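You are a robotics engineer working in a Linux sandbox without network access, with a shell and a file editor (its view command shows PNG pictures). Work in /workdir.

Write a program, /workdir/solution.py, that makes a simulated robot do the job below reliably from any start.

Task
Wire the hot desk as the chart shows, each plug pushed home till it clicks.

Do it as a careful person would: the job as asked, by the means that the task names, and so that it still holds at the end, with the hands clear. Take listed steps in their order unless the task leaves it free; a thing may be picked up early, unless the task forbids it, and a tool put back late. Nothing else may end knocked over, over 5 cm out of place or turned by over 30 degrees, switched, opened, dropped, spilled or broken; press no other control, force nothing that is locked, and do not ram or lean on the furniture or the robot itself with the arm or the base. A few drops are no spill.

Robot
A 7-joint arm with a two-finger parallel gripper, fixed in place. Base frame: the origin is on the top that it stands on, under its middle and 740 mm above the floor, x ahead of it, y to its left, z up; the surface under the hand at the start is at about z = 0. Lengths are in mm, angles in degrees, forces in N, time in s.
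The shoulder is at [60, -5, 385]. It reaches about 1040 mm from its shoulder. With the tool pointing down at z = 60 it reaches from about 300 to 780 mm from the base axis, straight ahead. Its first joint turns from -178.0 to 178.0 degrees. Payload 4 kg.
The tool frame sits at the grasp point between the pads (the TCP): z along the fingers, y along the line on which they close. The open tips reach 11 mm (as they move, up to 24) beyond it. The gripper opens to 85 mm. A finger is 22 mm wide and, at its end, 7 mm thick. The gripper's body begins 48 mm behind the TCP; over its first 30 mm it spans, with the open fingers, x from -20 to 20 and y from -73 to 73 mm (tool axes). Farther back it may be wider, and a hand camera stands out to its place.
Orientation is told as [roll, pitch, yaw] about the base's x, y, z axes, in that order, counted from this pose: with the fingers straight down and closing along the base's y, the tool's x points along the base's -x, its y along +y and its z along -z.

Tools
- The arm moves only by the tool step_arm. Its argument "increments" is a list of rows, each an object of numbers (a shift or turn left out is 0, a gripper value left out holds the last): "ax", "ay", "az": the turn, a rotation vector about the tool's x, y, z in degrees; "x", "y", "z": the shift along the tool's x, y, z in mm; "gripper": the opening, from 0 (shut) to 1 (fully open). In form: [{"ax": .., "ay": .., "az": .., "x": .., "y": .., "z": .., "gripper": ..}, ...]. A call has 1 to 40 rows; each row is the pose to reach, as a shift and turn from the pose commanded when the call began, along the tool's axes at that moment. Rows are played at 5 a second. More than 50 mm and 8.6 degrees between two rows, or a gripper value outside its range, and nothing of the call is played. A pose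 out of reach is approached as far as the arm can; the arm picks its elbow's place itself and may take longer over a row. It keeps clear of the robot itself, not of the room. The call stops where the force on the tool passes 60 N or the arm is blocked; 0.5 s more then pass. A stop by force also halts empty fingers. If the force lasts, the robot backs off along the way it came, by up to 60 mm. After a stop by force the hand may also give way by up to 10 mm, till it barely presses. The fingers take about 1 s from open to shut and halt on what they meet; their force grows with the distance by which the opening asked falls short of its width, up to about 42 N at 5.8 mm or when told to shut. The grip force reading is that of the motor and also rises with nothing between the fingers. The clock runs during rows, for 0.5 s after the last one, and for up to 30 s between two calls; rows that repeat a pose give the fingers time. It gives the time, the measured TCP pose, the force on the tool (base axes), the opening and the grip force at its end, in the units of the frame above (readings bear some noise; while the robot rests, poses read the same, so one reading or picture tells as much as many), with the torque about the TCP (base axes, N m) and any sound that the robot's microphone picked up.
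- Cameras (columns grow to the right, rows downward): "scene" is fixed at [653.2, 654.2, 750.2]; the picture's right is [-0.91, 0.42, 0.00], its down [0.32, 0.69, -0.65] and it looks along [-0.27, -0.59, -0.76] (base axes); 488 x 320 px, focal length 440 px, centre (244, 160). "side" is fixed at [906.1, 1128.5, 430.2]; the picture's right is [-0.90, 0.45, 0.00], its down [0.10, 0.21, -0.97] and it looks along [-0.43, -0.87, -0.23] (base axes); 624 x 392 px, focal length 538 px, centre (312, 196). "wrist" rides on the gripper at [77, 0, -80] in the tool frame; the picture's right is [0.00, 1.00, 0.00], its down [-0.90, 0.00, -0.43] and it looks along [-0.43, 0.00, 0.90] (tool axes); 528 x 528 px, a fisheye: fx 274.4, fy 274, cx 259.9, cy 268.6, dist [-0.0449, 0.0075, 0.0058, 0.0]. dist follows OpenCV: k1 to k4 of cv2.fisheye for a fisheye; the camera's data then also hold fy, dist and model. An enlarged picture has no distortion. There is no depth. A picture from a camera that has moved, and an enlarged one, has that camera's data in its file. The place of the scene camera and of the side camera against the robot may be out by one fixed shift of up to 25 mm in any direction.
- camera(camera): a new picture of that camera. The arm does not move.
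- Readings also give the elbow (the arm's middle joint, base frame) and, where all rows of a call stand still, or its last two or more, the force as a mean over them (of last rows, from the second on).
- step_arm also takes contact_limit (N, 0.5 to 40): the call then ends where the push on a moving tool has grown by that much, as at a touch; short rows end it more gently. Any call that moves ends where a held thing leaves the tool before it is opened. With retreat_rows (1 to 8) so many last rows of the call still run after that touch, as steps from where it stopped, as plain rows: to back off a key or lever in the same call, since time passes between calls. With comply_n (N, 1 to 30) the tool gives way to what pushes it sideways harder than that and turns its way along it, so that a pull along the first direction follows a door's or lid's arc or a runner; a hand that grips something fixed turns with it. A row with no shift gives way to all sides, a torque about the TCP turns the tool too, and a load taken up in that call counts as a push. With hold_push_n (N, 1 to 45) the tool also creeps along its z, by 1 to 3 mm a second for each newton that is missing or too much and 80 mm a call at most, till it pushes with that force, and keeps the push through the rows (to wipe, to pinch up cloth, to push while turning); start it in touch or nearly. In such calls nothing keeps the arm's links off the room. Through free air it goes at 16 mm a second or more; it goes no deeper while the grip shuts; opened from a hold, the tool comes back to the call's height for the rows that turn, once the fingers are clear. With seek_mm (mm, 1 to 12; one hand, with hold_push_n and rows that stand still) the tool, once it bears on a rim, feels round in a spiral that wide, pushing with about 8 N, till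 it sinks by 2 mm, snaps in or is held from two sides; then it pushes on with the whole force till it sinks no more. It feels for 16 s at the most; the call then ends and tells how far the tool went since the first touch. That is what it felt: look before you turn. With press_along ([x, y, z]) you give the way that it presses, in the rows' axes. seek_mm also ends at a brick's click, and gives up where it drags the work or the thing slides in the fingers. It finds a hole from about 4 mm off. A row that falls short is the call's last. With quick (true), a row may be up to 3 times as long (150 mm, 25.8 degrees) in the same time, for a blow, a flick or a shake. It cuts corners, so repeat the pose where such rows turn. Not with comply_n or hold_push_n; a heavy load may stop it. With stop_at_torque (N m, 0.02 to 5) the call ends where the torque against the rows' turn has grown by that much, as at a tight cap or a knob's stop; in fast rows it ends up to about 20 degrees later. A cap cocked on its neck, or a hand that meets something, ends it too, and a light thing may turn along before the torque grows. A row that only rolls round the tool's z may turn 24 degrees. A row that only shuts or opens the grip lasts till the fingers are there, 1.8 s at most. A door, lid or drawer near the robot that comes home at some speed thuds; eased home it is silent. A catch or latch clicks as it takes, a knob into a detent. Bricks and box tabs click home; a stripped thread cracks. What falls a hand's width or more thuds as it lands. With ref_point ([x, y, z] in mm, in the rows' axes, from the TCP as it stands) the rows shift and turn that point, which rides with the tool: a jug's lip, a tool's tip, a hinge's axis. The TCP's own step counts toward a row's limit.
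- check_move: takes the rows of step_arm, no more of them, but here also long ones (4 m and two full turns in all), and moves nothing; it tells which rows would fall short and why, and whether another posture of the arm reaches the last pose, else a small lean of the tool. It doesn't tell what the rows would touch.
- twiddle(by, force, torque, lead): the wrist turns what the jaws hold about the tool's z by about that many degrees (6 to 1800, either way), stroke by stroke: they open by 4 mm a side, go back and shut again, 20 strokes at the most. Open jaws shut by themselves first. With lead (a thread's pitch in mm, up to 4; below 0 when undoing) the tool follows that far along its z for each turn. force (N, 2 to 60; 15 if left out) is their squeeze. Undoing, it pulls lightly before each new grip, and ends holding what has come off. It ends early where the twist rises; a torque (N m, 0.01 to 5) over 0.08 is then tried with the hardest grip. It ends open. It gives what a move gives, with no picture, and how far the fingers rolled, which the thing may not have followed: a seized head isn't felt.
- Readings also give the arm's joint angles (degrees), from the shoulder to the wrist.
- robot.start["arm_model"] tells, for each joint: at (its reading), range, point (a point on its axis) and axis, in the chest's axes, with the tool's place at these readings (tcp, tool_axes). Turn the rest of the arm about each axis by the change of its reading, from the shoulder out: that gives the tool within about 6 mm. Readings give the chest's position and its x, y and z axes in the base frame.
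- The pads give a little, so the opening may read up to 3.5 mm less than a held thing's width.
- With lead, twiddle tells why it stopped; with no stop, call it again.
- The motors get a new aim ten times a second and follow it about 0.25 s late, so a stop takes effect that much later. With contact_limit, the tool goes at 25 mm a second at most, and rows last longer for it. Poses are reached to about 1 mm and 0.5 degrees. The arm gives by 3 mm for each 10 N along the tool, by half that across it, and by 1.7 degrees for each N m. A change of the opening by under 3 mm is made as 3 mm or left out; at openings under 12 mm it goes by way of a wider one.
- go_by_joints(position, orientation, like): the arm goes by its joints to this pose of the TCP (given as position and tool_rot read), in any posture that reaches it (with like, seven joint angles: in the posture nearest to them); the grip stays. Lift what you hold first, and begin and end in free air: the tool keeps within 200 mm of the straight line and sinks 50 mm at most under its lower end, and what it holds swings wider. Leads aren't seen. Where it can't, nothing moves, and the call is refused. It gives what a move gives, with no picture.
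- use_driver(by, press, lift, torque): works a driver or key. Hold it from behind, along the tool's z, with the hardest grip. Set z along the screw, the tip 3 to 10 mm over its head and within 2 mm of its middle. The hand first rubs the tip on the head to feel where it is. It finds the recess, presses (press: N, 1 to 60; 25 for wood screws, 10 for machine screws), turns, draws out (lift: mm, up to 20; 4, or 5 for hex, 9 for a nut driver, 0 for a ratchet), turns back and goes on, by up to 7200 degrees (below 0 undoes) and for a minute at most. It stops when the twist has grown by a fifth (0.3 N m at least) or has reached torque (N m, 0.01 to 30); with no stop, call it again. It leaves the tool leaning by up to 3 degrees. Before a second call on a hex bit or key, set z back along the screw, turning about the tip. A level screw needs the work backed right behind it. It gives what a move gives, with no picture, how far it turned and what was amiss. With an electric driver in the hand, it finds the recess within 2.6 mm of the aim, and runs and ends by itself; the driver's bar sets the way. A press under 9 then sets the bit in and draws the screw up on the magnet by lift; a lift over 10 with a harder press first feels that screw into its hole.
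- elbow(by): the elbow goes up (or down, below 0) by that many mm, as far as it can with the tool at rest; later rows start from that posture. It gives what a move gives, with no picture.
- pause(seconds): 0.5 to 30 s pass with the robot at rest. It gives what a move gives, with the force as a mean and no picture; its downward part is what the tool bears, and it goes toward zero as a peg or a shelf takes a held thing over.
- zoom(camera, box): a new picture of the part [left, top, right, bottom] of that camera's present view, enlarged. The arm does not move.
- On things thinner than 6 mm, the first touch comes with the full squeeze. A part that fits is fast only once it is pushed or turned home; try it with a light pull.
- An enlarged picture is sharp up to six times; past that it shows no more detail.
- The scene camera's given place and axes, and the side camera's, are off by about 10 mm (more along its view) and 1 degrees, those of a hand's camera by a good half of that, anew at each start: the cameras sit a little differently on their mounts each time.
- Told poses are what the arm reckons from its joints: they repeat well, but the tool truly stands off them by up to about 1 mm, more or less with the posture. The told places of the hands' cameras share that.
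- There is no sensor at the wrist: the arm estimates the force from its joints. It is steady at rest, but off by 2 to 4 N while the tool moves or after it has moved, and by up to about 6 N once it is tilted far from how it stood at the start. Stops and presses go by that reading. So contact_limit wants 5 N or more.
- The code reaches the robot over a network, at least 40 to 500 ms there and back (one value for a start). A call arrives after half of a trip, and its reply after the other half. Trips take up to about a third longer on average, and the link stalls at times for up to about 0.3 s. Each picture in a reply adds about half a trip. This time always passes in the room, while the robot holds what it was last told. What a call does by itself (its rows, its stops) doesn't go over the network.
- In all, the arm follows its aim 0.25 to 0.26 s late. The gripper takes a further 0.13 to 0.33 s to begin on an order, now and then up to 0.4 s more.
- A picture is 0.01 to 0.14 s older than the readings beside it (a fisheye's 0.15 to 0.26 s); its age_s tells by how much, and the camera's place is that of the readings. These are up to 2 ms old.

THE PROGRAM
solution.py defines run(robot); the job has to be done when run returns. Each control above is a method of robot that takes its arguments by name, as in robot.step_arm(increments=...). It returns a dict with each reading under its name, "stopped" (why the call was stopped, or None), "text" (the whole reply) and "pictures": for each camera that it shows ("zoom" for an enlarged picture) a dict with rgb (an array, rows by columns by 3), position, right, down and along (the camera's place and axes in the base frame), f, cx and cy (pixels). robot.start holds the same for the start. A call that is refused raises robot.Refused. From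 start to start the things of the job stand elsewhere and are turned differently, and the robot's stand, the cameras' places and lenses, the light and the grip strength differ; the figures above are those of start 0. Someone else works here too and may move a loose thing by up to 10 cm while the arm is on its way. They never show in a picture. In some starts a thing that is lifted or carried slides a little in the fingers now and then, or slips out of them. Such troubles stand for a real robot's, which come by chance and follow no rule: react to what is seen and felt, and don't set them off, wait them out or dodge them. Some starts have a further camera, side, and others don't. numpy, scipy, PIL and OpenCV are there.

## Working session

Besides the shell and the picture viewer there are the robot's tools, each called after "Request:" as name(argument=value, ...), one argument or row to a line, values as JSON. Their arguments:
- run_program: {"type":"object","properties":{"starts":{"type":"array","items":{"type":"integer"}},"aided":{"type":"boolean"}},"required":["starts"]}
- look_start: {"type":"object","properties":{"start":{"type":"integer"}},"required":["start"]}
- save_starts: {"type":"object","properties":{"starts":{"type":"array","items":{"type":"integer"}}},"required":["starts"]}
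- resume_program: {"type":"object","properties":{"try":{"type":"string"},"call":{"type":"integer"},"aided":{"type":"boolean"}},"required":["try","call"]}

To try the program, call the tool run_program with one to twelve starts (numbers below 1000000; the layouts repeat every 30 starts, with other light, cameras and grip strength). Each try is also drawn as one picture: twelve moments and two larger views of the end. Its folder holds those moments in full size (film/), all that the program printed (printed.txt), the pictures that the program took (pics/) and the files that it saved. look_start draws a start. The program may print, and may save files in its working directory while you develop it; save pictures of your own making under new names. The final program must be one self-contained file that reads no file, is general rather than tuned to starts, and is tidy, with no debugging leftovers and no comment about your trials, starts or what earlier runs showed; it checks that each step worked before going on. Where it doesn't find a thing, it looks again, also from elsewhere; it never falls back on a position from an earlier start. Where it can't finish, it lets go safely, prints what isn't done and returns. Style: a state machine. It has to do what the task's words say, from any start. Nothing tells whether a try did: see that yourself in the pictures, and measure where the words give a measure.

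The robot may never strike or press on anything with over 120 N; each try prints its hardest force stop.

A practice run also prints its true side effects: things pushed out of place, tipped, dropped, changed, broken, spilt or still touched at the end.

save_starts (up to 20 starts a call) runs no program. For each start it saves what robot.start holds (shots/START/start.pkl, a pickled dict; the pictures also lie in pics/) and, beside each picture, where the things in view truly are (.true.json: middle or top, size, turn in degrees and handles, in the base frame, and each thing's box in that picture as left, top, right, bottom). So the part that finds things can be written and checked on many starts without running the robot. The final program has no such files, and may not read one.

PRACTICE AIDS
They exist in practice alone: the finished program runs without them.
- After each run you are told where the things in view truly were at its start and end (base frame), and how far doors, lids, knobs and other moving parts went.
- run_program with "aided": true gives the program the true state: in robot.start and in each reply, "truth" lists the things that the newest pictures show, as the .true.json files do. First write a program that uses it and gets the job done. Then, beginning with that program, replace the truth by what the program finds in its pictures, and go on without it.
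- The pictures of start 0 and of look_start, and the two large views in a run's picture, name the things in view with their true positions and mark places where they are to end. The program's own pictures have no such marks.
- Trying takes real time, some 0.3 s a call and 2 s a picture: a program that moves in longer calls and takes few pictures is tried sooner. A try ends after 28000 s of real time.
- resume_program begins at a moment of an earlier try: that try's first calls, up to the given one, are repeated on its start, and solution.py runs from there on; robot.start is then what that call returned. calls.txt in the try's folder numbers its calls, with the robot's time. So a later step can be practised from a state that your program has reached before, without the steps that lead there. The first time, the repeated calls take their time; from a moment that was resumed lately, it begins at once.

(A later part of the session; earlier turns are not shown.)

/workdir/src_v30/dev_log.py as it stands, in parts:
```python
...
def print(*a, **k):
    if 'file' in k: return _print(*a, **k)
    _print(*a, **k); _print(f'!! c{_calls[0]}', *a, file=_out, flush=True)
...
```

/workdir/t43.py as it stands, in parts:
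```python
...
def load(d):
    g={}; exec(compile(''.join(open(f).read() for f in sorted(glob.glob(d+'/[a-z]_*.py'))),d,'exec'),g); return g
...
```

Request:
run_program(
  starts=[432,433,434,435,436,437,438,439,440,441,442,443],
)

```text
start 432: the program ran to its end; ended at 1322 s after 709 calls; force stops 0; side effects: none; picture: runs/052_start432/film.png
truly, at the start (base frame, mm): blue lead middle [293.0, 143.0, 3.0]; blue plug middle [443.0, 279.0, 7.0], turned -48.0 degrees; blue plug middle [143.0, 7.0, 7.0], turned 132.0 degrees; white lead middle [403.0, 158.0, 2.0]; white plug middle [534.0, 310.0, 5.0], turned -41.0 degrees; white plug middle [273.0, 5.0, 5.0], turned 139.0 degrees; yellow lead middle [324.0, 10.0, 3.0]; yellow plug middle [467.0, 154.0, 7.0], turned -45.0 degrees; yellow plug middle [181.0, -133.0, 7.0], turned 135.0 degrees; black lead middle [343.0, -23.0, 3.0]; black plug middle [480.0, 123.0, 6.0], turned -43.0 degrees; black plug middle [205.0, -169.0, 6.0], turned 137.0 degrees; wiring chart middle [651.0, -83.0, 140.0], turned -142.0 degrees; thumb nut middle [658.0, 354.0, 7.0], turned 45.0 degrees; corner brush middle [606.0, 405.0, 11.0], turned 45.0 degrees; axle plate middle [746.0, 322.0, 14.0], turned -45.0 degrees
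truly, at the end (base frame, mm): blue lead middle [499.0, -2.0, 71.0]; blue plug middle [552.0, 78.0, 44.0], turned -135.0 degrees; blue plug middle [425.0, -49.0, 52.0], turned -135.0 degrees; white lead middle [604.0, 78.0, 132.0]; white plug middle [637.0, 163.0, 38.0], turned 45.0 degrees; white plug middle [520.0, 46.0, 46.0], turned 44.0 degrees; yellow lead middle [321.0, -103.0, 61.0]; yellow plug middle [389.0, -85.0, 52.0], turned 45.0 degrees; yellow plug middle [282.0, -192.0, 42.0], turned -136.0 degrees; black lead middle [525.0, 28.0, 76.0]; black plug middle [583.0, 110.0, 45.0], turned -135.0 degrees; black plug middle [460.0, -15.0, 54.0], turned 42.0 degrees
The black plug has come loose from panel POWER.
All plugs are home.

start 433: the program ran to its end; ended at 1464 s after 644 calls; force stops 0; side effects: none; picture: runs/052_start433/film.png
truly, at the start (base frame, mm): blue lead middle [532.0, 218.0, 3.0]; blue plug middle [707.0, 320.0, 7.0], turned -60.0 degrees; blue plug middle [357.0, 117.0, 7.0], turned 120.0 degrees; white lead middle [497.0, 137.0, 2.0]; white plug middle [662.0, 251.0, 5.0], turned -55.0 degrees; white plug middle [333.0, 22.0, 5.0], turned 125.0 degrees; yellow lead middle [433.0, 15.0, 3.0]; yellow plug middle [544.0, 183.0, 7.0], turned -37.0 degrees; yellow plug middle [313.0, -146.0, 7.0], turned 142.0 degrees; black lead middle [447.0, 64.0, 4.0]; black plug middle [608.0, 176.0, 6.0], turned -44.0 degrees; black plug middle [279.0, -41.0, 6.0], turned 130.0 degrees; wiring chart middle [649.0, -174.0, 140.0], turned -128.0 degrees
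truly, at the end (base frame, mm): blue lead middle [621.0, 29.0, 141.0]; blue plug middle [658.0, 113.0, 44.0], turned 45.0 degrees; blue plug middle [530.0, -14.0, 52.0], turned 45.0 degrees; white lead middle [711.0, 115.0, 132.0]; white plug middle [743.0, 198.0, 38.0], turned 45.0 degrees; white plug middle [626.0, 81.0, 46.0], turned 45.0 degrees; yellow lead middle [459.0, -85.0, 70.0]; yellow plug middle [495.0, -49.0, 51.0], turned -135.0 degrees; yellow plug middle [387.0, -157.0, 42.0], turned -135.0 degrees; black lead middle [654.0, 55.0, 138.0]; black plug middle [690.0, 145.0, 45.0], turned 45.0 degrees; black plug middle [566.0, 21.0, 53.0], turned 45.0 degrees
All plugs are home.

start 434: the program ran to its end; ended at 1541 s after 672 calls; force stops 1, the hardest at 60 N; side effects: none; picture: runs/052_start434/film.png
truly, at the start (base frame, mm): blue lead middle [606.0, 133.0, 3.0]; blue plug middle [410.0, 184.0, 7.0], turned 74.0 degrees; blue plug middle [802.0, 84.0, 7.0], turned -104.0 degrees; white lead middle [550.0, 171.0, 2.0]; white plug middle [353.0, 134.0, 5.0], turned 100.0 degrees; white plug middle [747.0, 207.0, 5.0], turned -79.0 degrees; yellow lead middle [581.0, 256.0, 3.0]; yellow plug middle [378.0, 260.0, 7.0], turned 89.0 degrees; yellow plug middle [783.0, 251.0, 7.0], turned -91.0 degrees; black lead middle [620.0, 300.0, 3.0]; black plug middle [419.0, 302.0, 6.0], turned 89.0 degrees; black plug middle [820.0, 299.0, 6.0], turned -91.0 degrees
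truly, at the end (base frame, mm): blue lead middle [521.0, 413.0, 133.0]; blue plug middle [405.0, 385.0, 44.0], turned 180.0 degrees; blue plug middle [586.0, 385.0, 53.0], turned -180.0 degrees; white lead middle [372.0, 438.0, 116.0]; white plug middle [285.0, 385.0, 38.0], turned 180.0 degrees; white plug middle [450.0, 385.0, 46.0], turned 179.0 degrees; yellow lead middle [680.0, 363.0, 48.0]; yellow plug middle [635.0, 385.0, 52.0], turned -180.0 degrees; yellow plug middle [787.0, 385.0, 42.0], turned -180.0 degrees; black lead middle [463.0, 415.0, 74.0]; black plug middle [360.0, 385.0, 45.0], turned 0.0 degrees; black plug middle [536.0, 385.0, 53.0], turned -180.0 degrees
take: the yellow plug does not come up
carry: the arm was held up on its way (the held thing left the tool; the commanded pose is now the measured one)
The black plug has come loose from panel POWER.
All plugs are home.

start 435: the program ran to its end; ended at 4199 s after 2186 calls; force stops 3, the hardest at 60 N; side effects: none; picture: runs/052_start435/film.png
truly, at the start (base frame, mm): blue lead middle [613.0, 126.0, 3.0]; blue plug middle [416.0, 172.0, 7.0], turned 77.0 degrees; blue plug middle [810.0, 80.0, 7.0], turned -103.0 degrees; white lead middle [445.0, 218.0, 2.0]; white plug middle [245.0, 229.0, 5.0], turned 87.0 degrees; white plug middle [645.0, 206.0, 5.0], turned -93.0 degrees; yellow lead middle [664.0, 227.0, 3.0]; yellow plug middle [466.0, 268.0, 7.0], turned 78.0 degrees; yellow plug middle [862.0, 185.0, 7.0], turned -102.0 degrees; black lead middle [630.0, 271.0, 3.0]; black plug middle [434.0, 315.0, 6.0], turned 78.0 degrees; black plug middle [826.0, 228.0, 6.0], turned -103.0 degrees; axle plate middle [95.0, 440.0, 14.0], turned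 90.0 degrees; axle plate middle [95.0, 350.0, 14.0], turned 90.0 degrees; plate rest middle [95.0, 395.0, 5.0], turned 0.0 degrees; thumb nut middle [135.0, 265.0, 7.0], turned 180.0 degrees
truly, at the end (base frame, mm): blue lead middle [515.0, 392.0, 90.0]; blue plug middle [406.0, 385.0, 44.0], turned 180.0 degrees; blue plug middle [585.0, 385.0, 52.0], turned 180.0 degrees; white lead middle [398.0, 419.0, 92.0]; white plug middle [285.0, 385.0, 38.0], turned 180.0 degrees; white plug middle [450.0, 385.0, 46.0], turned 0.0 degrees; yellow lead middle [735.0, 348.0, 46.0]; yellow plug middle [636.0, 385.0, 52.0], turned 180.0 degrees; yellow plug middle [787.0, 385.0, 42.0], turned 0.0 degrees; black lead middle [412.0, 408.0, 117.0]; black plug middle [360.0, 385.0, 45.0], turned 0.0 degrees; black plug middle [535.0, 385.0, 53.0], turned 173.0 degrees
The yellow plug has come loose from phone LINE.
take: the fingers did not close on the yellow plug alone
insert: the white plug does not find light USB
inspect: the yellow plug does not show clearly
drag: the hand does not reach its pose
The white plug has come loose from light USB.
The white plug has come loose from dock USB.
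The black plug has come loose from dock POWER.
take: the fingers met something beside the yellow plug
take: the fingers met something beside the yellow plug
take: the fingers met something beside the yellow plug
take: the fingers met something beside the yellow plug
take: the fingers met something beside the yellow plug
inspect: the yellow plug does not show clearly
insert: something is in the way above panel SPARE
insert: the yellow plug has shifted far in the fingers
inspect: the yellow plug is no longer there
The black plug has come loose from panel POWER.
All plugs are home.

start 436: the program ran to its end; ended at 1295 s after 649 calls; force stops 0; side effects: none; picture: runs/052_start436/film.png
truly, at the start (base frame, mm): blue lead middle [277.0, 181.0, 3.0]; blue plug middle [391.0, 348.0, 7.0], turned -34.0 degrees; blue plug middle [162.0, 14.0, 7.0], turned 146.0 degrees; white lead middle [402.0, 140.0, 2.0]; white plug middle [553.0, 270.0, 5.0], turned -49.0 degrees; white plug middle [249.0, 11.0, 5.0], turned 131.0 degrees; yellow lead middle [301.0, -16.0, 3.0]; yellow plug middle [367.0, 175.0, 7.0], turned -8.0 degrees; yellow plug middle [200.0, -191.0, 7.0], turned 147.0 degrees; black lead middle [452.0, 63.0, 3.0]; black plug middle [592.0, 206.0, 6.0], turned -44.0 degrees; black plug middle [311.0, -81.0, 6.0], turned 136.0 degrees
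truly, at the end (base frame, mm): blue lead middle [526.0, 23.0, 143.0]; blue plug middle [587.0, 113.0, 44.0], turned 45.0 degrees; blue plug middle [460.0, -14.0, 52.0], turned 45.0 degrees; white lead middle [645.0, 108.0, 127.0]; white plug middle [672.0, 198.0, 38.0], turned 45.0 degrees; white plug middle [556.0, 81.0, 46.0], turned 45.0 degrees; yellow lead middle [399.0, -155.0, 108.0]; yellow plug middle [424.0, -49.0, 52.0], turned 45.0 degrees; yellow plug middle [317.0, -157.0, 41.0], turned 45.0 degrees; black lead middle [529.0, 52.0, 78.0]; black plug middle [495.0, 21.0, 53.0], turned 45.0 degrees; black plug middle [619.0, 145.0, 46.0], turned 44.0 degrees
take: the black plug has shifted far in the fingers
All plugs are home.

start 437: the program ran to its end; ended at 1194 s after 601 calls; force stops 0; side effects: none; picture: runs/052_start437/film.png
truly, at the start (base frame, mm): blue lead middle [535.0, 124.0, 3.0]; blue plug middle [338.0, 79.0, 7.0], turned 103.0 degrees; blue plug middle [733.0, 169.0, 7.0], turned -77.0 degrees; white lead middle [486.0, 235.0, 2.0]; white plug middle [286.0, 246.0, 5.0], turned 87.0 degrees; white plug middle [687.0, 224.0, 5.0], turned -93.0 degrees; yellow lead middle [612.0, 204.0, 3.0]; yellow plug middle [410.0, 215.0, 7.0], turned 88.0 degrees; yellow plug middle [813.0, 180.0, 7.0], turned -100.0 degrees; black lead middle [659.0, 315.0, 3.0]; black plug middle [459.0, 319.0, 6.0], turned 89.0 degrees; black plug middle [860.0, 310.0, 6.0], turned -91.0 degrees; wiring chart middle [519.0, 578.0, 140.0], turned 9.0 degrees; thumb nut middle [135.0, 265.0, 7.0], turned 180.0 degrees; axle plate middle [95.0, 440.0, 14.0], turned 90.0 degrees; axle plate middle [95.0, 350.0, 14.0],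 turned 90.0 degrees
truly, at the end (base frame, mm): blue lead middle [513.0, 404.0, 143.0]; blue plug middle [405.0, 385.0, 44.0], turned 180.0 degrees; blue plug middle [585.0, 385.0, 51.0], turned -180.0 degrees; white lead middle [367.0, 429.0, 126.0]; white plug middle [285.0, 385.0, 38.0], turned -180.0 degrees; white plug middle [450.0, 385.0, 46.0], turned -179.0 degrees; yellow lead middle [694.0, 397.0, 80.0]; yellow plug middle [635.0, 385.0, 52.0], turned 180.0 degrees; yellow plug middle [787.0, 385.0, 42.0], turned 179.0 degrees; black lead middle [418.0, 427.0, 77.0]; black plug middle [535.0, 385.0, 53.0], turned 179.0 degrees; black plug middle [360.0, 385.0, 45.0], turned -180.0 degrees
push_home: the white plug does not click into dock USB
All plugs are home.

start 438: the program ran to its end; ended at 1365 s after 586 calls; force stops 0; side effects: none; picture: runs/052_start438/film.png
truly, at the start (base frame, mm): blue lead middle [376.0, 269.0, 4.0]; blue plug middle [522.0, 409.0, 7.0], turned -46.0 degrees; blue plug middle [235.0, 125.0, 7.0], turned 134.0 degrees; white lead middle [345.0, 250.0, 2.0]; white plug middle [520.0, 348.0, 5.0], turned -60.0 degrees; white plug middle [171.0, 151.0, 5.0], turned 119.0 degrees; yellow lead middle [369.0, 94.0, 3.0]; yellow plug middle [490.0, 257.0, 7.0], turned -37.0 degrees; yellow plug middle [249.0, -69.0, 7.0], turned 143.0 degrees; black lead middle [474.0, 157.0, 3.0]; black plug middle [613.0, 302.0, 6.0], turned -44.0 degrees; black plug middle [336.0, 12.0, 6.0], turned 136.0 degrees; wiring chart middle [667.0, -19.0, 140.0], turned -138.0 degrees
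truly, at the end (base frame, mm): blue lead middle [531.0, 82.0, 132.0]; blue plug middle [587.0, 184.0, 44.0], turned 45.0 degrees; blue plug middle [460.0, 57.0, 52.0], turned 45.0 degrees; white lead middle [639.0, 186.0, 133.0]; white plug middle [672.0, 269.0, 38.0], turned 45.0 degrees; white plug middle [555.0, 152.0, 45.0], turned 45.0 degrees; yellow lead middle [365.0, -15.0, 75.0]; yellow plug middle [424.0, 21.0, 52.0], turned -135.0 degrees; yellow plug middle [316.0, -87.0, 42.0], turned 45.0 degrees; black lead middle [591.0, 119.0, 129.0]; black plug middle [619.0, 216.0, 45.0], turned 45.0 degrees; black plug middle [495.0, 92.0, 53.0], turned 45.0 degrees
All plugs are home.

start 439: the program ran to its end; ended at 1869 s after 915 calls; force stops 0; side effects: none; picture: runs/052_start439/film.png
truly, at the start (base frame, mm): blue lead middle [508.0, 124.0, 3.0]; blue plug middle [313.0, 177.0, 7.0], turned 75.0 degrees; blue plug middle [703.0, 71.0, 7.0], turned -105.0 degrees; white lead middle [466.0, 205.0, 2.0]; white plug middle [275.0, 267.0, 5.0], turned 72.0 degrees; white plug middle [657.0, 144.0, 5.0], turned -108.0 degrees; yellow lead middle [665.0, 230.0, 3.0]; yellow plug middle [463.0, 239.0, 7.0], turned 96.0 degrees; yellow plug middle [863.0, 191.0, 7.0], turned -103.0 degrees; black lead middle [541.0, 285.0, 3.0]; black plug middle [341.0, 270.0, 6.0], turned 93.0 degrees; black plug middle [741.0, 297.0, 6.0], turned -86.0 degrees; axle plate middle [95.0, 440.0, 14.0], turned 90.0 degrees; axle plate middle [95.0, 350.0, 14.0], turned 90.0 degrees; plate rest middle [95.0, 395.0, 5.0], turned 0.0 degrees; wiring chart middle [548.0, 602.0, 140.0], turned 3.0 degrees
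truly, at the end (base frame, mm): blue lead middle [526.0, 399.0, 92.0]; blue plug middle [405.0, 385.0, 44.0], turned 180.0 degrees; blue plug middle [585.0, 385.0, 52.0], turned -178.0 degrees; white lead middle [391.0, 401.0, 62.0]; white plug middle [451.0, 385.0, 46.0], turned -179.0 degrees; white plug middle [285.0, 385.0, 38.0], turned -179.0 degrees; yellow lead middle [695.0, 409.0, 87.0]; yellow plug middle [635.0, 385.0, 52.0], turned 180.0 degrees; yellow plug middle [787.0, 385.0, 42.0], turned 179.0 degrees; black lead middle [450.0, 446.0, 83.0]; black plug middle [360.0, 385.0, 45.0], turned 87.0 degrees; black plug middle [535.0, 385.0, 53.0], turned 180.0 degrees
push_home: the white plug does not click into light USB
insert: the white plug has shifted far in the fingers
push_home: the white plug does not click into dock USB
carry: the arm was held up on its way (the held thing left the tool; the commanded pose is now the measured one)
The black plug has come loose from dock POWER.
All plugs are home.

start 440: the program ran to its end; ended at 1141 s after 577 calls; force stops 0; side effects: none; picture: runs/052_start440/film.png
truly, at the start (base frame, mm): blue lead middle [634.0, 101.0, 3.0]; blue plug middle [432.0, 84.0, 7.0], turned 102.0 degrees; blue plug middle [835.0, 91.0, 7.0], turned -95.0 degrees; white lead middle [546.0, 161.0, 2.0]; white plug middle [354.0, 105.0, 5.0], turned 105.0 degrees; white plug middle [739.0, 215.0, 5.0], turned -74.0 degrees; yellow lead middle [734.0, 264.0, 3.0]; yellow plug middle [532.0, 266.0, 7.0], turned 90.0 degrees; yellow plug middle [937.0, 263.0, 7.0], turned -90.0 degrees; black lead middle [534.0, 302.0, 3.0]; black plug middle [335.0, 276.0, 6.0], turned 97.0 degrees; black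 plug middle [733.0, 328.0, 6.0], turned -83.0 degrees; wiring chart middle [457.0, 610.0, 140.0], turned 1.0 degrees; axle plate middle [95.0, 440.0, 14.0], turned 90.0 degrees; plate rest middle [95.0, 395.0, 5.0], turned 0.0 degrees; axle plate middle [95.0, 350.0, 14.0], turned 90.0 degrees
truly, at the end (base frame, mm): blue lead middle [515.0, 414.0, 138.0]; blue plug middle [405.0, 385.0, 44.0], turned -180.0 degrees; blue plug middle [585.0, 385.0, 52.0], turned 180.0 degrees; white lead middle [369.0, 432.0, 123.0]; white plug middle [285.0, 385.0, 38.0], turned 180.0 degrees; white plug middle [450.0, 385.0, 46.0], turned 180.0 degrees; yellow lead middle [724.0, 421.0, 137.0]; yellow plug middle [635.0, 384.0, 52.0], turned 180.0 degrees; yellow plug middle [787.0, 385.0, 42.0], turned 180.0 degrees; black lead middle [449.0, 445.0, 102.0]; black plug middle [360.0, 385.0, 45.0], turned 90.0 degrees; black plug middle [535.0, 385.0, 53.0], turned 180.0 degrees
All plugs are home.

start 441: the program ran to its end; ended at 1811 s after 978 calls; force stops 2, the hardest at 60 N; side effects: none; picture: runs/052_start441/film.png
truly, at the start (base frame, mm): blue lead middle [567.0, 210.0, 3.0]; blue plug middle [366.0, 188.0, 7.0], turned 96.0 degrees; blue plug middle [768.0, 232.0, 7.0], turned -84.0 degrees; white lead middle [434.0, 268.0, 3.0]; white plug middle [242.0, 324.0, 5.0], turned 74.0 degrees; white plug middle [626.0, 212.0, 6.0], turned -107.0 degrees; yellow lead middle [663.0, 290.0, 3.0]; yellow plug middle [461.0, 304.0, 8.0], turned 85.0 degrees; yellow plug middle [866.0, 286.0, 7.0], turned -90.0 degrees; black lead middle [566.0, 295.0, 3.0]; black plug middle [368.0, 267.0, 7.0], turned 102.0 degrees; black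 plug middle [765.0, 318.0, 6.0], turned -83.0 degrees
truly, at the end (base frame, mm): blue lead middle [511.0, 406.0, 144.0]; blue plug middle [405.0, 385.0, 44.0], turned 180.0 degrees; blue plug middle [585.0, 385.0, 52.0], turned -179.0 degrees; white lead middle [376.0, 429.0, 124.0]; white plug middle [285.0, 385.0, 38.0], turned 180.0 degrees; white plug middle [450.0, 385.0, 46.0], turned -180.0 degrees; yellow lead middle [688.0, 362.0, 45.0]; yellow plug middle [788.0, 385.0, 42.0], turned 0.0 degrees; yellow plug middle [635.0, 385.0, 52.0], turned -180.0 degrees; black lead middle [463.0, 385.0, 59.0]; black plug middle [360.0, 385.0, 45.0], turned 141.0 degrees; black plug middle [536.0, 385.0, 54.0], turned 180.0 degrees
push_home: the black plug does not click into dock POWER
The black plug has come loose from panel POWER.
All plugs are home.

start 442: the program ran to its end; ended at 1178 s after 611 calls; force stops 0; side effects: none; picture: runs/052_start442/film.png
truly, at the start (base frame, mm): blue lead middle [326.0, 227.0, 3.0]; blue plug middle [463.0, 376.0, 7.0], turned -43.0 degrees; blue plug middle [189.0, 78.0, 7.0], turned 137.0 degrees; white lead middle [437.0, 260.0, 2.0]; white plug middle [581.0, 399.0, 5.0], turned -46.0 degrees; white plug middle [292.0, 121.0, 5.0], turned 134.0 degrees; yellow lead middle [305.0, 38.0, 3.0]; yellow plug middle [445.0, 185.0, 7.0], turned -44.0 degrees; yellow plug middle [165.0, -108.0, 7.0], turned 136.0 degrees; black lead middle [438.0, 159.0, 3.0]; black plug middle [567.0, 313.0, 6.0], turned -40.0 degrees; black plug middle [309.0, 5.0, 6.0], turned 140.0 degrees; wiring chart middle [647.0, -38.0, 140.0], turned -133.0 degrees
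truly, at the end (base frame, mm): blue lead middle [523.0, 95.0, 143.0]; blue plug middle [587.0, 184.0, 44.0], turned 45.0 degrees; blue plug middle [460.0, 56.0, 52.0], turned 45.0 degrees; white lead middle [643.0, 182.0, 129.0]; white plug middle [672.0, 269.0, 38.0], turned 45.0 degrees; white plug middle [555.0, 152.0, 46.0], turned 45.0 degrees; yellow lead middle [394.0, -69.0, 134.0]; yellow plug middle [424.0, 21.0, 51.0], turned 45.0 degrees; yellow plug middle [317.0, -86.0, 42.0], turned 45.0 degrees; black lead middle [601.0, 110.0, 94.0]; black plug middle [619.0, 216.0, 45.0], turned -45.0 degrees; black plug middle [495.0, 91.0, 54.0], turned 45.0 degrees
All plugs are home.

start 443: the program ran to its end; ended at 1356 s after 672 calls; force stops 0; side effects: none; picture: runs/052_start443/film.png
truly, at the start (base frame, mm): blue lead middle [479.0, 43.0, 4.0]; blue plug middle [607.0, 196.0, 7.0], turned -46.0 degrees; blue plug middle [334.0, -89.0, 7.0], turned 118.0 degrees; white lead middle [426.0, 109.0, 2.0]; white plug middle [579.0, 239.0, 5.0], turned -50.0 degrees; white plug middle [273.0, -20.0, 5.0], turned 130.0 degrees; yellow lead middle [376.0, 4.0, 4.0]; yellow plug middle [522.0, 138.0, 7.0], turned -57.0 degrees; yellow plug middle [241.0, -145.0, 7.0], turned 133.0 degrees; black lead middle [398.0, 19.0, 3.0]; black plug middle [571.0, 113.0, 6.0], turned -52.0 degrees; black plug middle [236.0, -91.0, 6.0], turned 136.0 degrees; wiring chart middle [762.0, -50.0, 140.0], turned -133.0 degrees
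truly, at the end (base frame, mm): blue lead middle [621.0, 1.0, 89.0]; blue plug middle [658.0, 113.0, 44.0], turned 45.0 degrees; blue plug middle [530.0, -14.0, 52.0], turned 45.0 degrees; white lead middle [715.0, 107.0, 125.0]; white plug middle [743.0, 198.0, 38.0], turned 46.0 degrees; white plug middle [626.0, 81.0, 46.0], turned 45.0 degrees; yellow lead middle [482.0, -132.0, 123.0]; yellow plug middle [495.0, -49.0, 52.0], turned 45.0 degrees; yellow plug middle [388.0, -157.0, 42.0], turned 45.0 degrees; black lead middle [664.0, 64.0, 135.0]; black plug middle [690.0, 145.0, 45.0], turned 45.0 degrees; black plug middle [566.0, 21.0, 53.0], turned 45.0 degrees
All plugs are home.
```

```bash
cd /workdir && ls; ls shots | wc -l; ls shots | head -80 | tr '\n' ' '; echo; ls runs/052_start441 runs/052_start441/film; ls runs/052_start441/pics | tail -20; cat f.sh lg.sh; ls *.md 2>/dev/null
```

```text
__pycache__
an1.py
an10.py
an11.py
an12.py
an2.py
an3.py
an4.py
an5.py
an6.py
an7.py
an8.py
an9.py
base.py
build.sh
cal0.pkl
dn.py
ex1.py
ex2.py
ex3.py
ex4.py
ex5.py
ex6.py
ex7.py
ex8.py
exb.py
f.sh
holds.pkl
kin.py
lg.sh
lib.py
mont.py
pics
res.sh
rows.pkl
runs
sh3.py
shots
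show.py
solution.py
src
src_v20
src_v21
src_v22
src_v23
src_v24
src_v25
src_v26
src_v27
src_v28
src_v29
src_v30
start0
t1.py
t10.py
t11.py
t12.py
t13.py
t14.py
t15.py
t16.py
t17.py
t18.py
t19.py
t2.py
t20.py
t21.py
t22.py
t23.py
t24.py
t25.py
t26.py
t27.py
t28.py
t29.py
t3.py
t30.py
t31.py
t32.py
t33.py
t34.py
t35.py
t36.py
t37.py
t38.py
t39.py
t4.py
t40.py
t41.py
t42.py
t43.py
t5.py
t6.py
t7.py
t8.py
t9.py
v
31
0 1 10 11 12 122 13 14 15 16 17 18 19 2 20 21 22 23 24 25 26 27 28 29 3 4 5 6 7 8 9 
runs/052_start441:
calls.txt
film
film.png
pics
printed.txt
solution.py

runs/052_start441/film:
00_0s.png
01_55s.png
02_104s.png
03_168s.png
04_272s.png
05_444s.png
06_613s.png
07_801s.png
08_990s.png
09_1220s.png
10_1506s.png
11_1811s.png
934_zoom.json
934_zoom.png
939_zoom.json
939_zoom.png
949_zoom.json
949_zoom.png
954_zoom.json
954_zoom.png
963_zoom.json
963_zoom.png
978_zoom.json
978_zoom.png
979_zoom.json
979_zoom.png
980_zoom.json
980_zoom.png
987_zoom.json
987_zoom.png
992_zoom.json
992_zoom.png
f () 
{ 
    ./lg.sh $1 120 "$X" | uniq -f2 | sed -E 's/ inspect / /; s/ \[-?[0-9.]+ -?[0-9.]+\] $//; s/no plan (direct|detour)_plan/no \1/; s/\.[0-9]( |\])/\1/g' | awk '/ plan /{sub(/^c[0-9]+ plan/,""); sub(/\[.*/,""); printf " ->%s", $0; next} {printf "\n%s", $0}'
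}
X='seen|spot|eased|> |last look|hold 1[0-9.]+ 0.[5-9][0-9]* -?0.[0-9] -?[01] |shut|follow|light [a-z]+ [A-Z]|parked|firm|push |dragged|withdraw off'
#!/bin/bash
grep -v -E 'spot|\] >|\] cal|\] row|last look' /workdir/runs/$1/log.txt | grep -v -E "${3:-XXX}" | sed -E 's/^\[[0-9]+ (c[0-9]+)\] +/\1 /; s/:? it sank and bears again.*/ ok/; s/  +/ /g; s/\[ /[/g; s/ \]/]/g; s/\[\[20.0, 20.0\], \[20.0, 20.0\]\]//; s/([0-9]\.[0-9])[0-9]+/\1/g; s/\. / /g; s/ None$//; s/ tilt.*//' | cut -c1-${2:-130}
```

View /workdir/runs/052_start435/film.png

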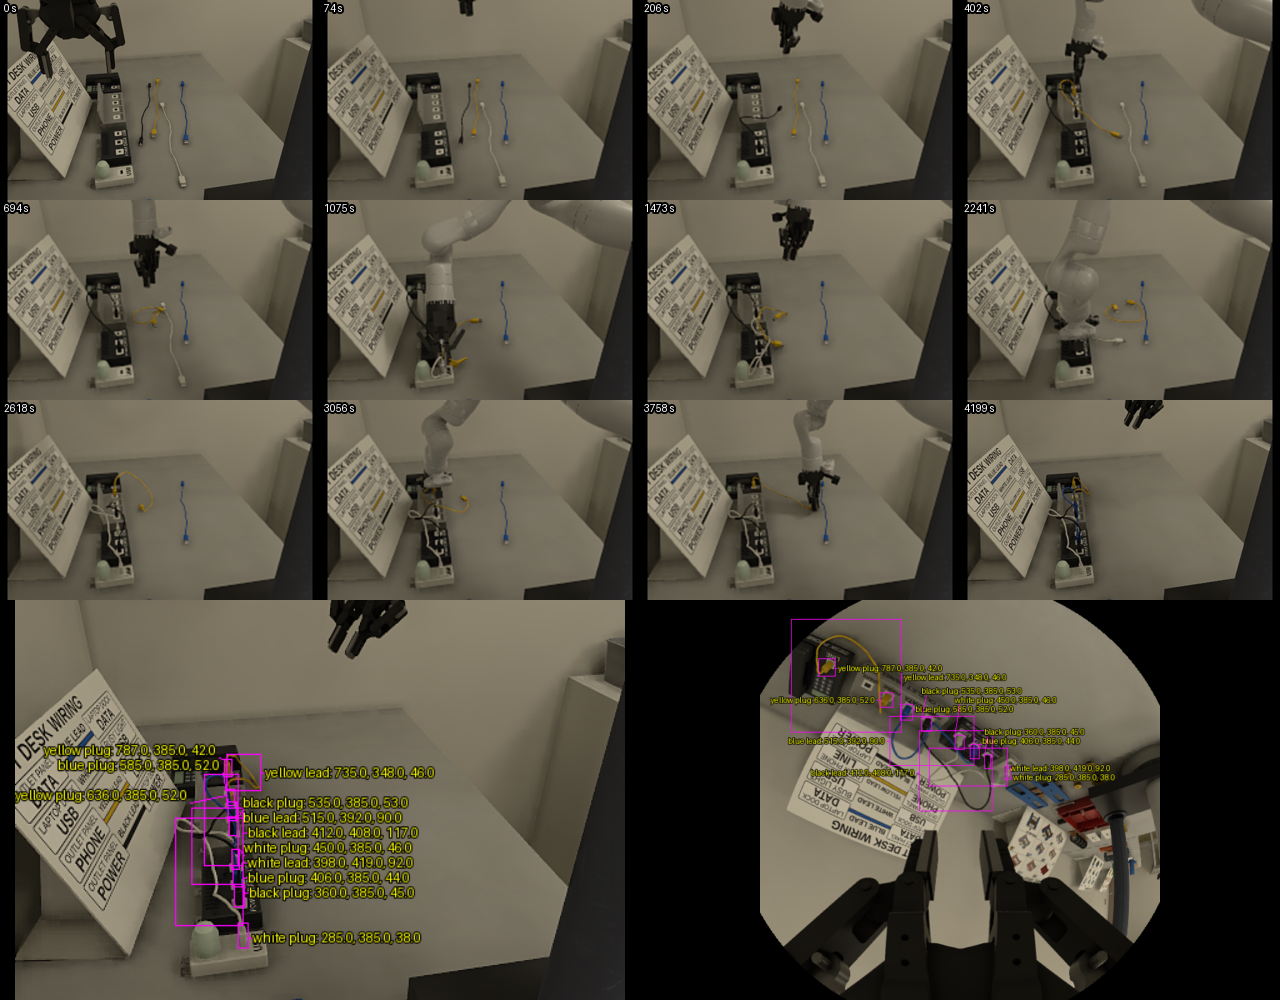

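```bash
cd /workdir && ls shots/3 shots/3/pics && python3 - <<'E'
import json,glob
for s in range(30):
    out=[]
    for f in sorted(glob.glob(f'shots/{s}/pics/*.true.json')):
        d=json.load(open(f))
        L=d if isinstance(d,list) else d.get('things',d)
        for t in L:
            if 'chart' in json.dumps(t): out.append((f.split('/')[-1][4:9],t))
    print(s,[(a,t.get('box')) for a,t in out])
    if s==3: print(out)
E
cat show.py | head -40; tail -30 runs/052_start441/calls.txt | cut -c1-200
```

```text
shots/3:
pics
start.pkl

shots/3/pics:
000_scene.json
000_scene.png
000_scene.true.json
000_side.json
000_side.png
000_side.true.json
000_wrist.json
000_wrist.png
000_wrist.true.json
0 [('scene', [0, 0, 175, 237]), ('side.', [69, 128, 231, 297]), ('wrist', [-39, 180, 228, 490])]
1 []
2 [('scene', [0, 0, 179, 209]), ('side.', [0, 77, 189, 351]), ('wrist', [-36, 146, 278, 471])]
3 []
[]
4 [('scene', [0, 85, 130, 320]), ('side.', [216, 0, 410, 118]), ('wrist', [331, 72, 544, 463])]
5 []
6 [('scene', [84, 76, 243, 214]), ('side.', [198, 139, 314, 246]), ('wrist', [-9, 147, 380, 457])]
7 []
8 [('scene', [153, 259, 397, 320]), ('side.', [0, 97, 211, 337]), ('wrist', [-40, 212, 235, 513])]
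9 [('scene', [4, 78, 204, 238]), ('side.', [133, 140, 257, 269]), ('wrist', [279, 205, 465, 483])]
10 []
11 [('scene', [60, 81, 235, 225]), ('side.', [210, 142, 304, 234]), ('wrist', [75, 170, 389, 483])]
12 [('scene', [0, 78, 187, 259]), ('side.', [145, 151, 265, 277]), ('wrist', [-25, 215, 232, 474])]
13 [('scene', [73, 77, 229, 223]), ('side.', [200, 142, 308, 247]), ('wrist', [141, 196, 415, 469])]
14 []
15 []
16 [('scene', [0, 2, 163, 271]), ('side.', [64, 103, 229, 300]), ('wrist', [-32, 112, 265, 482])]
17 [('scene', [14, 63, 153, 309]), ('side.', [58, 57, 276, 257]), ('wrist', [369, 50, 540, 472])]
18 [('scene', [8, 72, 195, 240]), ('side.', [152, 133, 277, 267]), ('wrist', [-19, 138, 334, 451])]
19 []
20 []
21 []
22 [('scene', [2, 73, 191, 237]), ('side.', [150, 145, 269, 264]), ('wrist', [14, 175, 360, 473])]
23 []
24 []
25 [('scene', [52, 0, 226, 203]), ('side.', [101, 114, 194, 324]), ('wrist', [351, 51, 550, 429])]
26 [('scene', [40, 74, 214, 218]), ('side.', [145, 133, 255, 260]), ('wrist', [-13, 237, 258, 472])]
27 []
28 []
29 [('scene', [0, 0, 201, 193]), ('side.', [15, 83, 241, 304]), ('wrist', [29, 158, 353, 469])]
from lib import *
ims=[]
for f in sys.argv[3:]:
    tag,vs,c,poses=pickle.load(open(f,'rb'))
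    for d in vs:
        im=draw(mkview(d),poses[0],c,int(sys.argv[2])); cv2.putText(im,f[-26:-4],(2,12),0,.45,(255,0,0)); ims.append(im)
sheet(ims,int(sys.argv[1]),'v/c.png')
949 1758.8 s step_arm
950 1760.0 s pause
951 1760.0 s zoom
952 1762.1 s step_arm
953 1764.3 s step_arm
954 1766.5 s step_arm
955 1768.7 s step_arm
956 1770.8 s step_arm
957 1773.0 s step_arm
958 1775.2 s step_arm
959 1777.4 s step_arm
960 1779.8 s step_arm
961 1782.6 s step_arm
962 1788.9 s step_arm
963 1791.5 s go_by_joints
964 1792.3 s go_by_joints
965 1793.5 s pause
966 1793.6 s zoom
967 1794.4 s zoom
968 1795.3 s zoom
969 1796.3 s zoom
970 1799.7 s go_by_joints
971 1800.9 s pause
972 1801.0 s zoom
973 1801.8 s zoom
974 1802.5 s zoom
975 1806.1 s go_by_joints
976 1807.2 s pause
977 1807.3 s zoom
978 1811.2 s go_by_joints
```

```bash
cd /workdir && python3 - <<'E'
import cv2,numpy as np
for part,(a,b) in enumerate([(0,15),(15,30)]):
    ims=[]
    for s in range(a,b):
        im=cv2.imread(f'shots/{s}/pics/000_wrist.png')
        im=cv2.resize(im,(400,400),interpolation=cv2.INTER_AREA)
        cv2.putText(im,str(s),(4,22),0,.8,(0,255,255),2)
        ims.append(im)
    cv2.imwrite(f'v/charts{part}.png',np.vstack([np.hstack(ims[i:i+5]) for i in range(0,15,5)]))
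E
cat start0/pics/000_wrist.json | head -40; python3 -c "
import json;print(json.load(open('/workdir/shots/0/pics/000_wrist.true.json')))" | cut -c1-2500
```

```text
{"position": [429.2, 198.4, 393.3], "right": [0.0019, 1.0, -0.0003], "down": [0.9031, -0.0016, 0.4296], "along": [0.4296, -0.0012, -0.9031], "f": 274.4, "cx": 259.9, "cy": 268.6, "fy": 274.0, "dist": [-0.0449, 0.0075, 0.0058, 0.0], "model": "fisheye", "age_s": 0.223}{'time_s': 0.0, 'things': [{'name': 'blue lead', 'centre': [346.0, 177.0, 4.0], 'corners': [[449.0, 322.0, 7.0], [244.0, 32.0, 7.0], [244.0, 32.0, 7.0], [449.0, 322.0, 7.0]], 'top_z': 7.0, 'box': [118, 36, 348, 173]}, {'name': 'blue plug', 'centre': [464.0, 339.0, 7.0], 'size': [15.0, 13.0, 49.0], 'yaw': -42.0, 'tilt': 90, 'foot_top_z': [0.0, 13.0], 'box': [346, 165, 371, 192]}, {'name': 'blue plug', 'centre': [229.0, 15.0, 7.0], 'size': [15.0, 13.0, 49.0], 'yaw': 138.0, 'tilt': 90, 'foot_top_z': [0.0, 13.0], 'box': [120, 24, 158, 53]}, {'name': 'white lead', 'centre': [369.0, 186.0, 2.0], 'corners': [[217.0, 96.0, 5.0], [217.0, 96.0, 5.0], [523.0, 274.0, 5.0], [523.0, 274.0, 5.0]], 'top_z': 5.0, 'box': [161, 20, 313, 216]}, {'name': 'white plug', 'centre': [540.0, 286.0, 5.0], 'size': [16.0, 10.0, 45.0], 'yaw': -54.0, 'tilt': 90, 'foot_top_z': [0.0, 10.0], 'box': [311, 212, 331, 239]}, {'name': 'white plug', 'centre': [202.0, 82.0, 5.0], 'size': [16.0, 10.0, 45.0], 'yaw': 132.0, 'tilt': 90, 'foot_top_z': [0.0, 10.0], 'box': [164, 4, 199, 29]}, {'name': 'yellow lead', 'centre': [311.0, -13.0, 3.0], 'corners': [[404.0, 141.0, 7.0], [218.0, -168.0, 7.0], [218.0, -168.0, 7.0], [404.0, 141.0, 7.0]], 'top_z': 7.0, 'box': [16, 19, 230, 173]}, {'name': 'yellow plug', 'centre': [416.0, 160.0, 7.0], 'size': [15.0, 13.0, 49.0], 'yaw': -31.0, 'tilt': 90, 'foot_top_z':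 [0.0, 13.0], 'box': [217, 129, 251, 153]}, {'name': 'yellow plug', 'centre': [207.0, -187.0, 7.0], 'size': [15.0, 13.0, 49.0], 'yaw': 149.0, 'tilt': 90, 'foot_top_z': [0.0, 13.0], 'box': [28, 47, 61, 78]}, {'name': 'black lead', 'centre': [469.0, 100.0, 3.0], 'corners': [[584.0, 238.0, 6.0], [353.0, -38.0, 6.0], [353.0, -38.0, 6.0], [584.0, 238.0, 6.0]], 'top_z': 6.0, 'box': [89, 98, 288, 255]}, {'name': 'black plug', 'centre': [598.0, 254.0, 6.0], 'size': [12.0, 12.0, 46.0], 'yaw': -40.0, 'tilt': 90, 'foot_top_z': [0.0, 12.0], 'box': [285, 251, 309, 270]}, {'name': 'black plug', 'centre': [340.0, -54.0, 6.0], 'size': [12.0, 12.0, 46.0], 'yaw': 140.0, 'tilt': 90, 'foot_top_z': [0.0, 12.0], 'box': [85, 98, 114, 125]}, {'name': 'wiring chart', 'centre': [678.0, -80.0, 140.0], 'size': [420.0, 155.0, 279.0], 'yaw': -137.0, 'tilt': 0, 'foot_top_z': [0.0, 279.0], 'box': [-39, 180, 228, 490]}, {'name': 'thumb nut', 'centre': [728.0, 424.0, 7.0], 'size': [26.0, 26.0, 13.0], 'yaw': 45.0, 'tilt': 0, 'foot_top_z': [0.0, 13.0], 'box': [372, 317, 387, 332]}, {'name': 'corner brush', 'centre': [677.0, 476.0, 11.0], '
```

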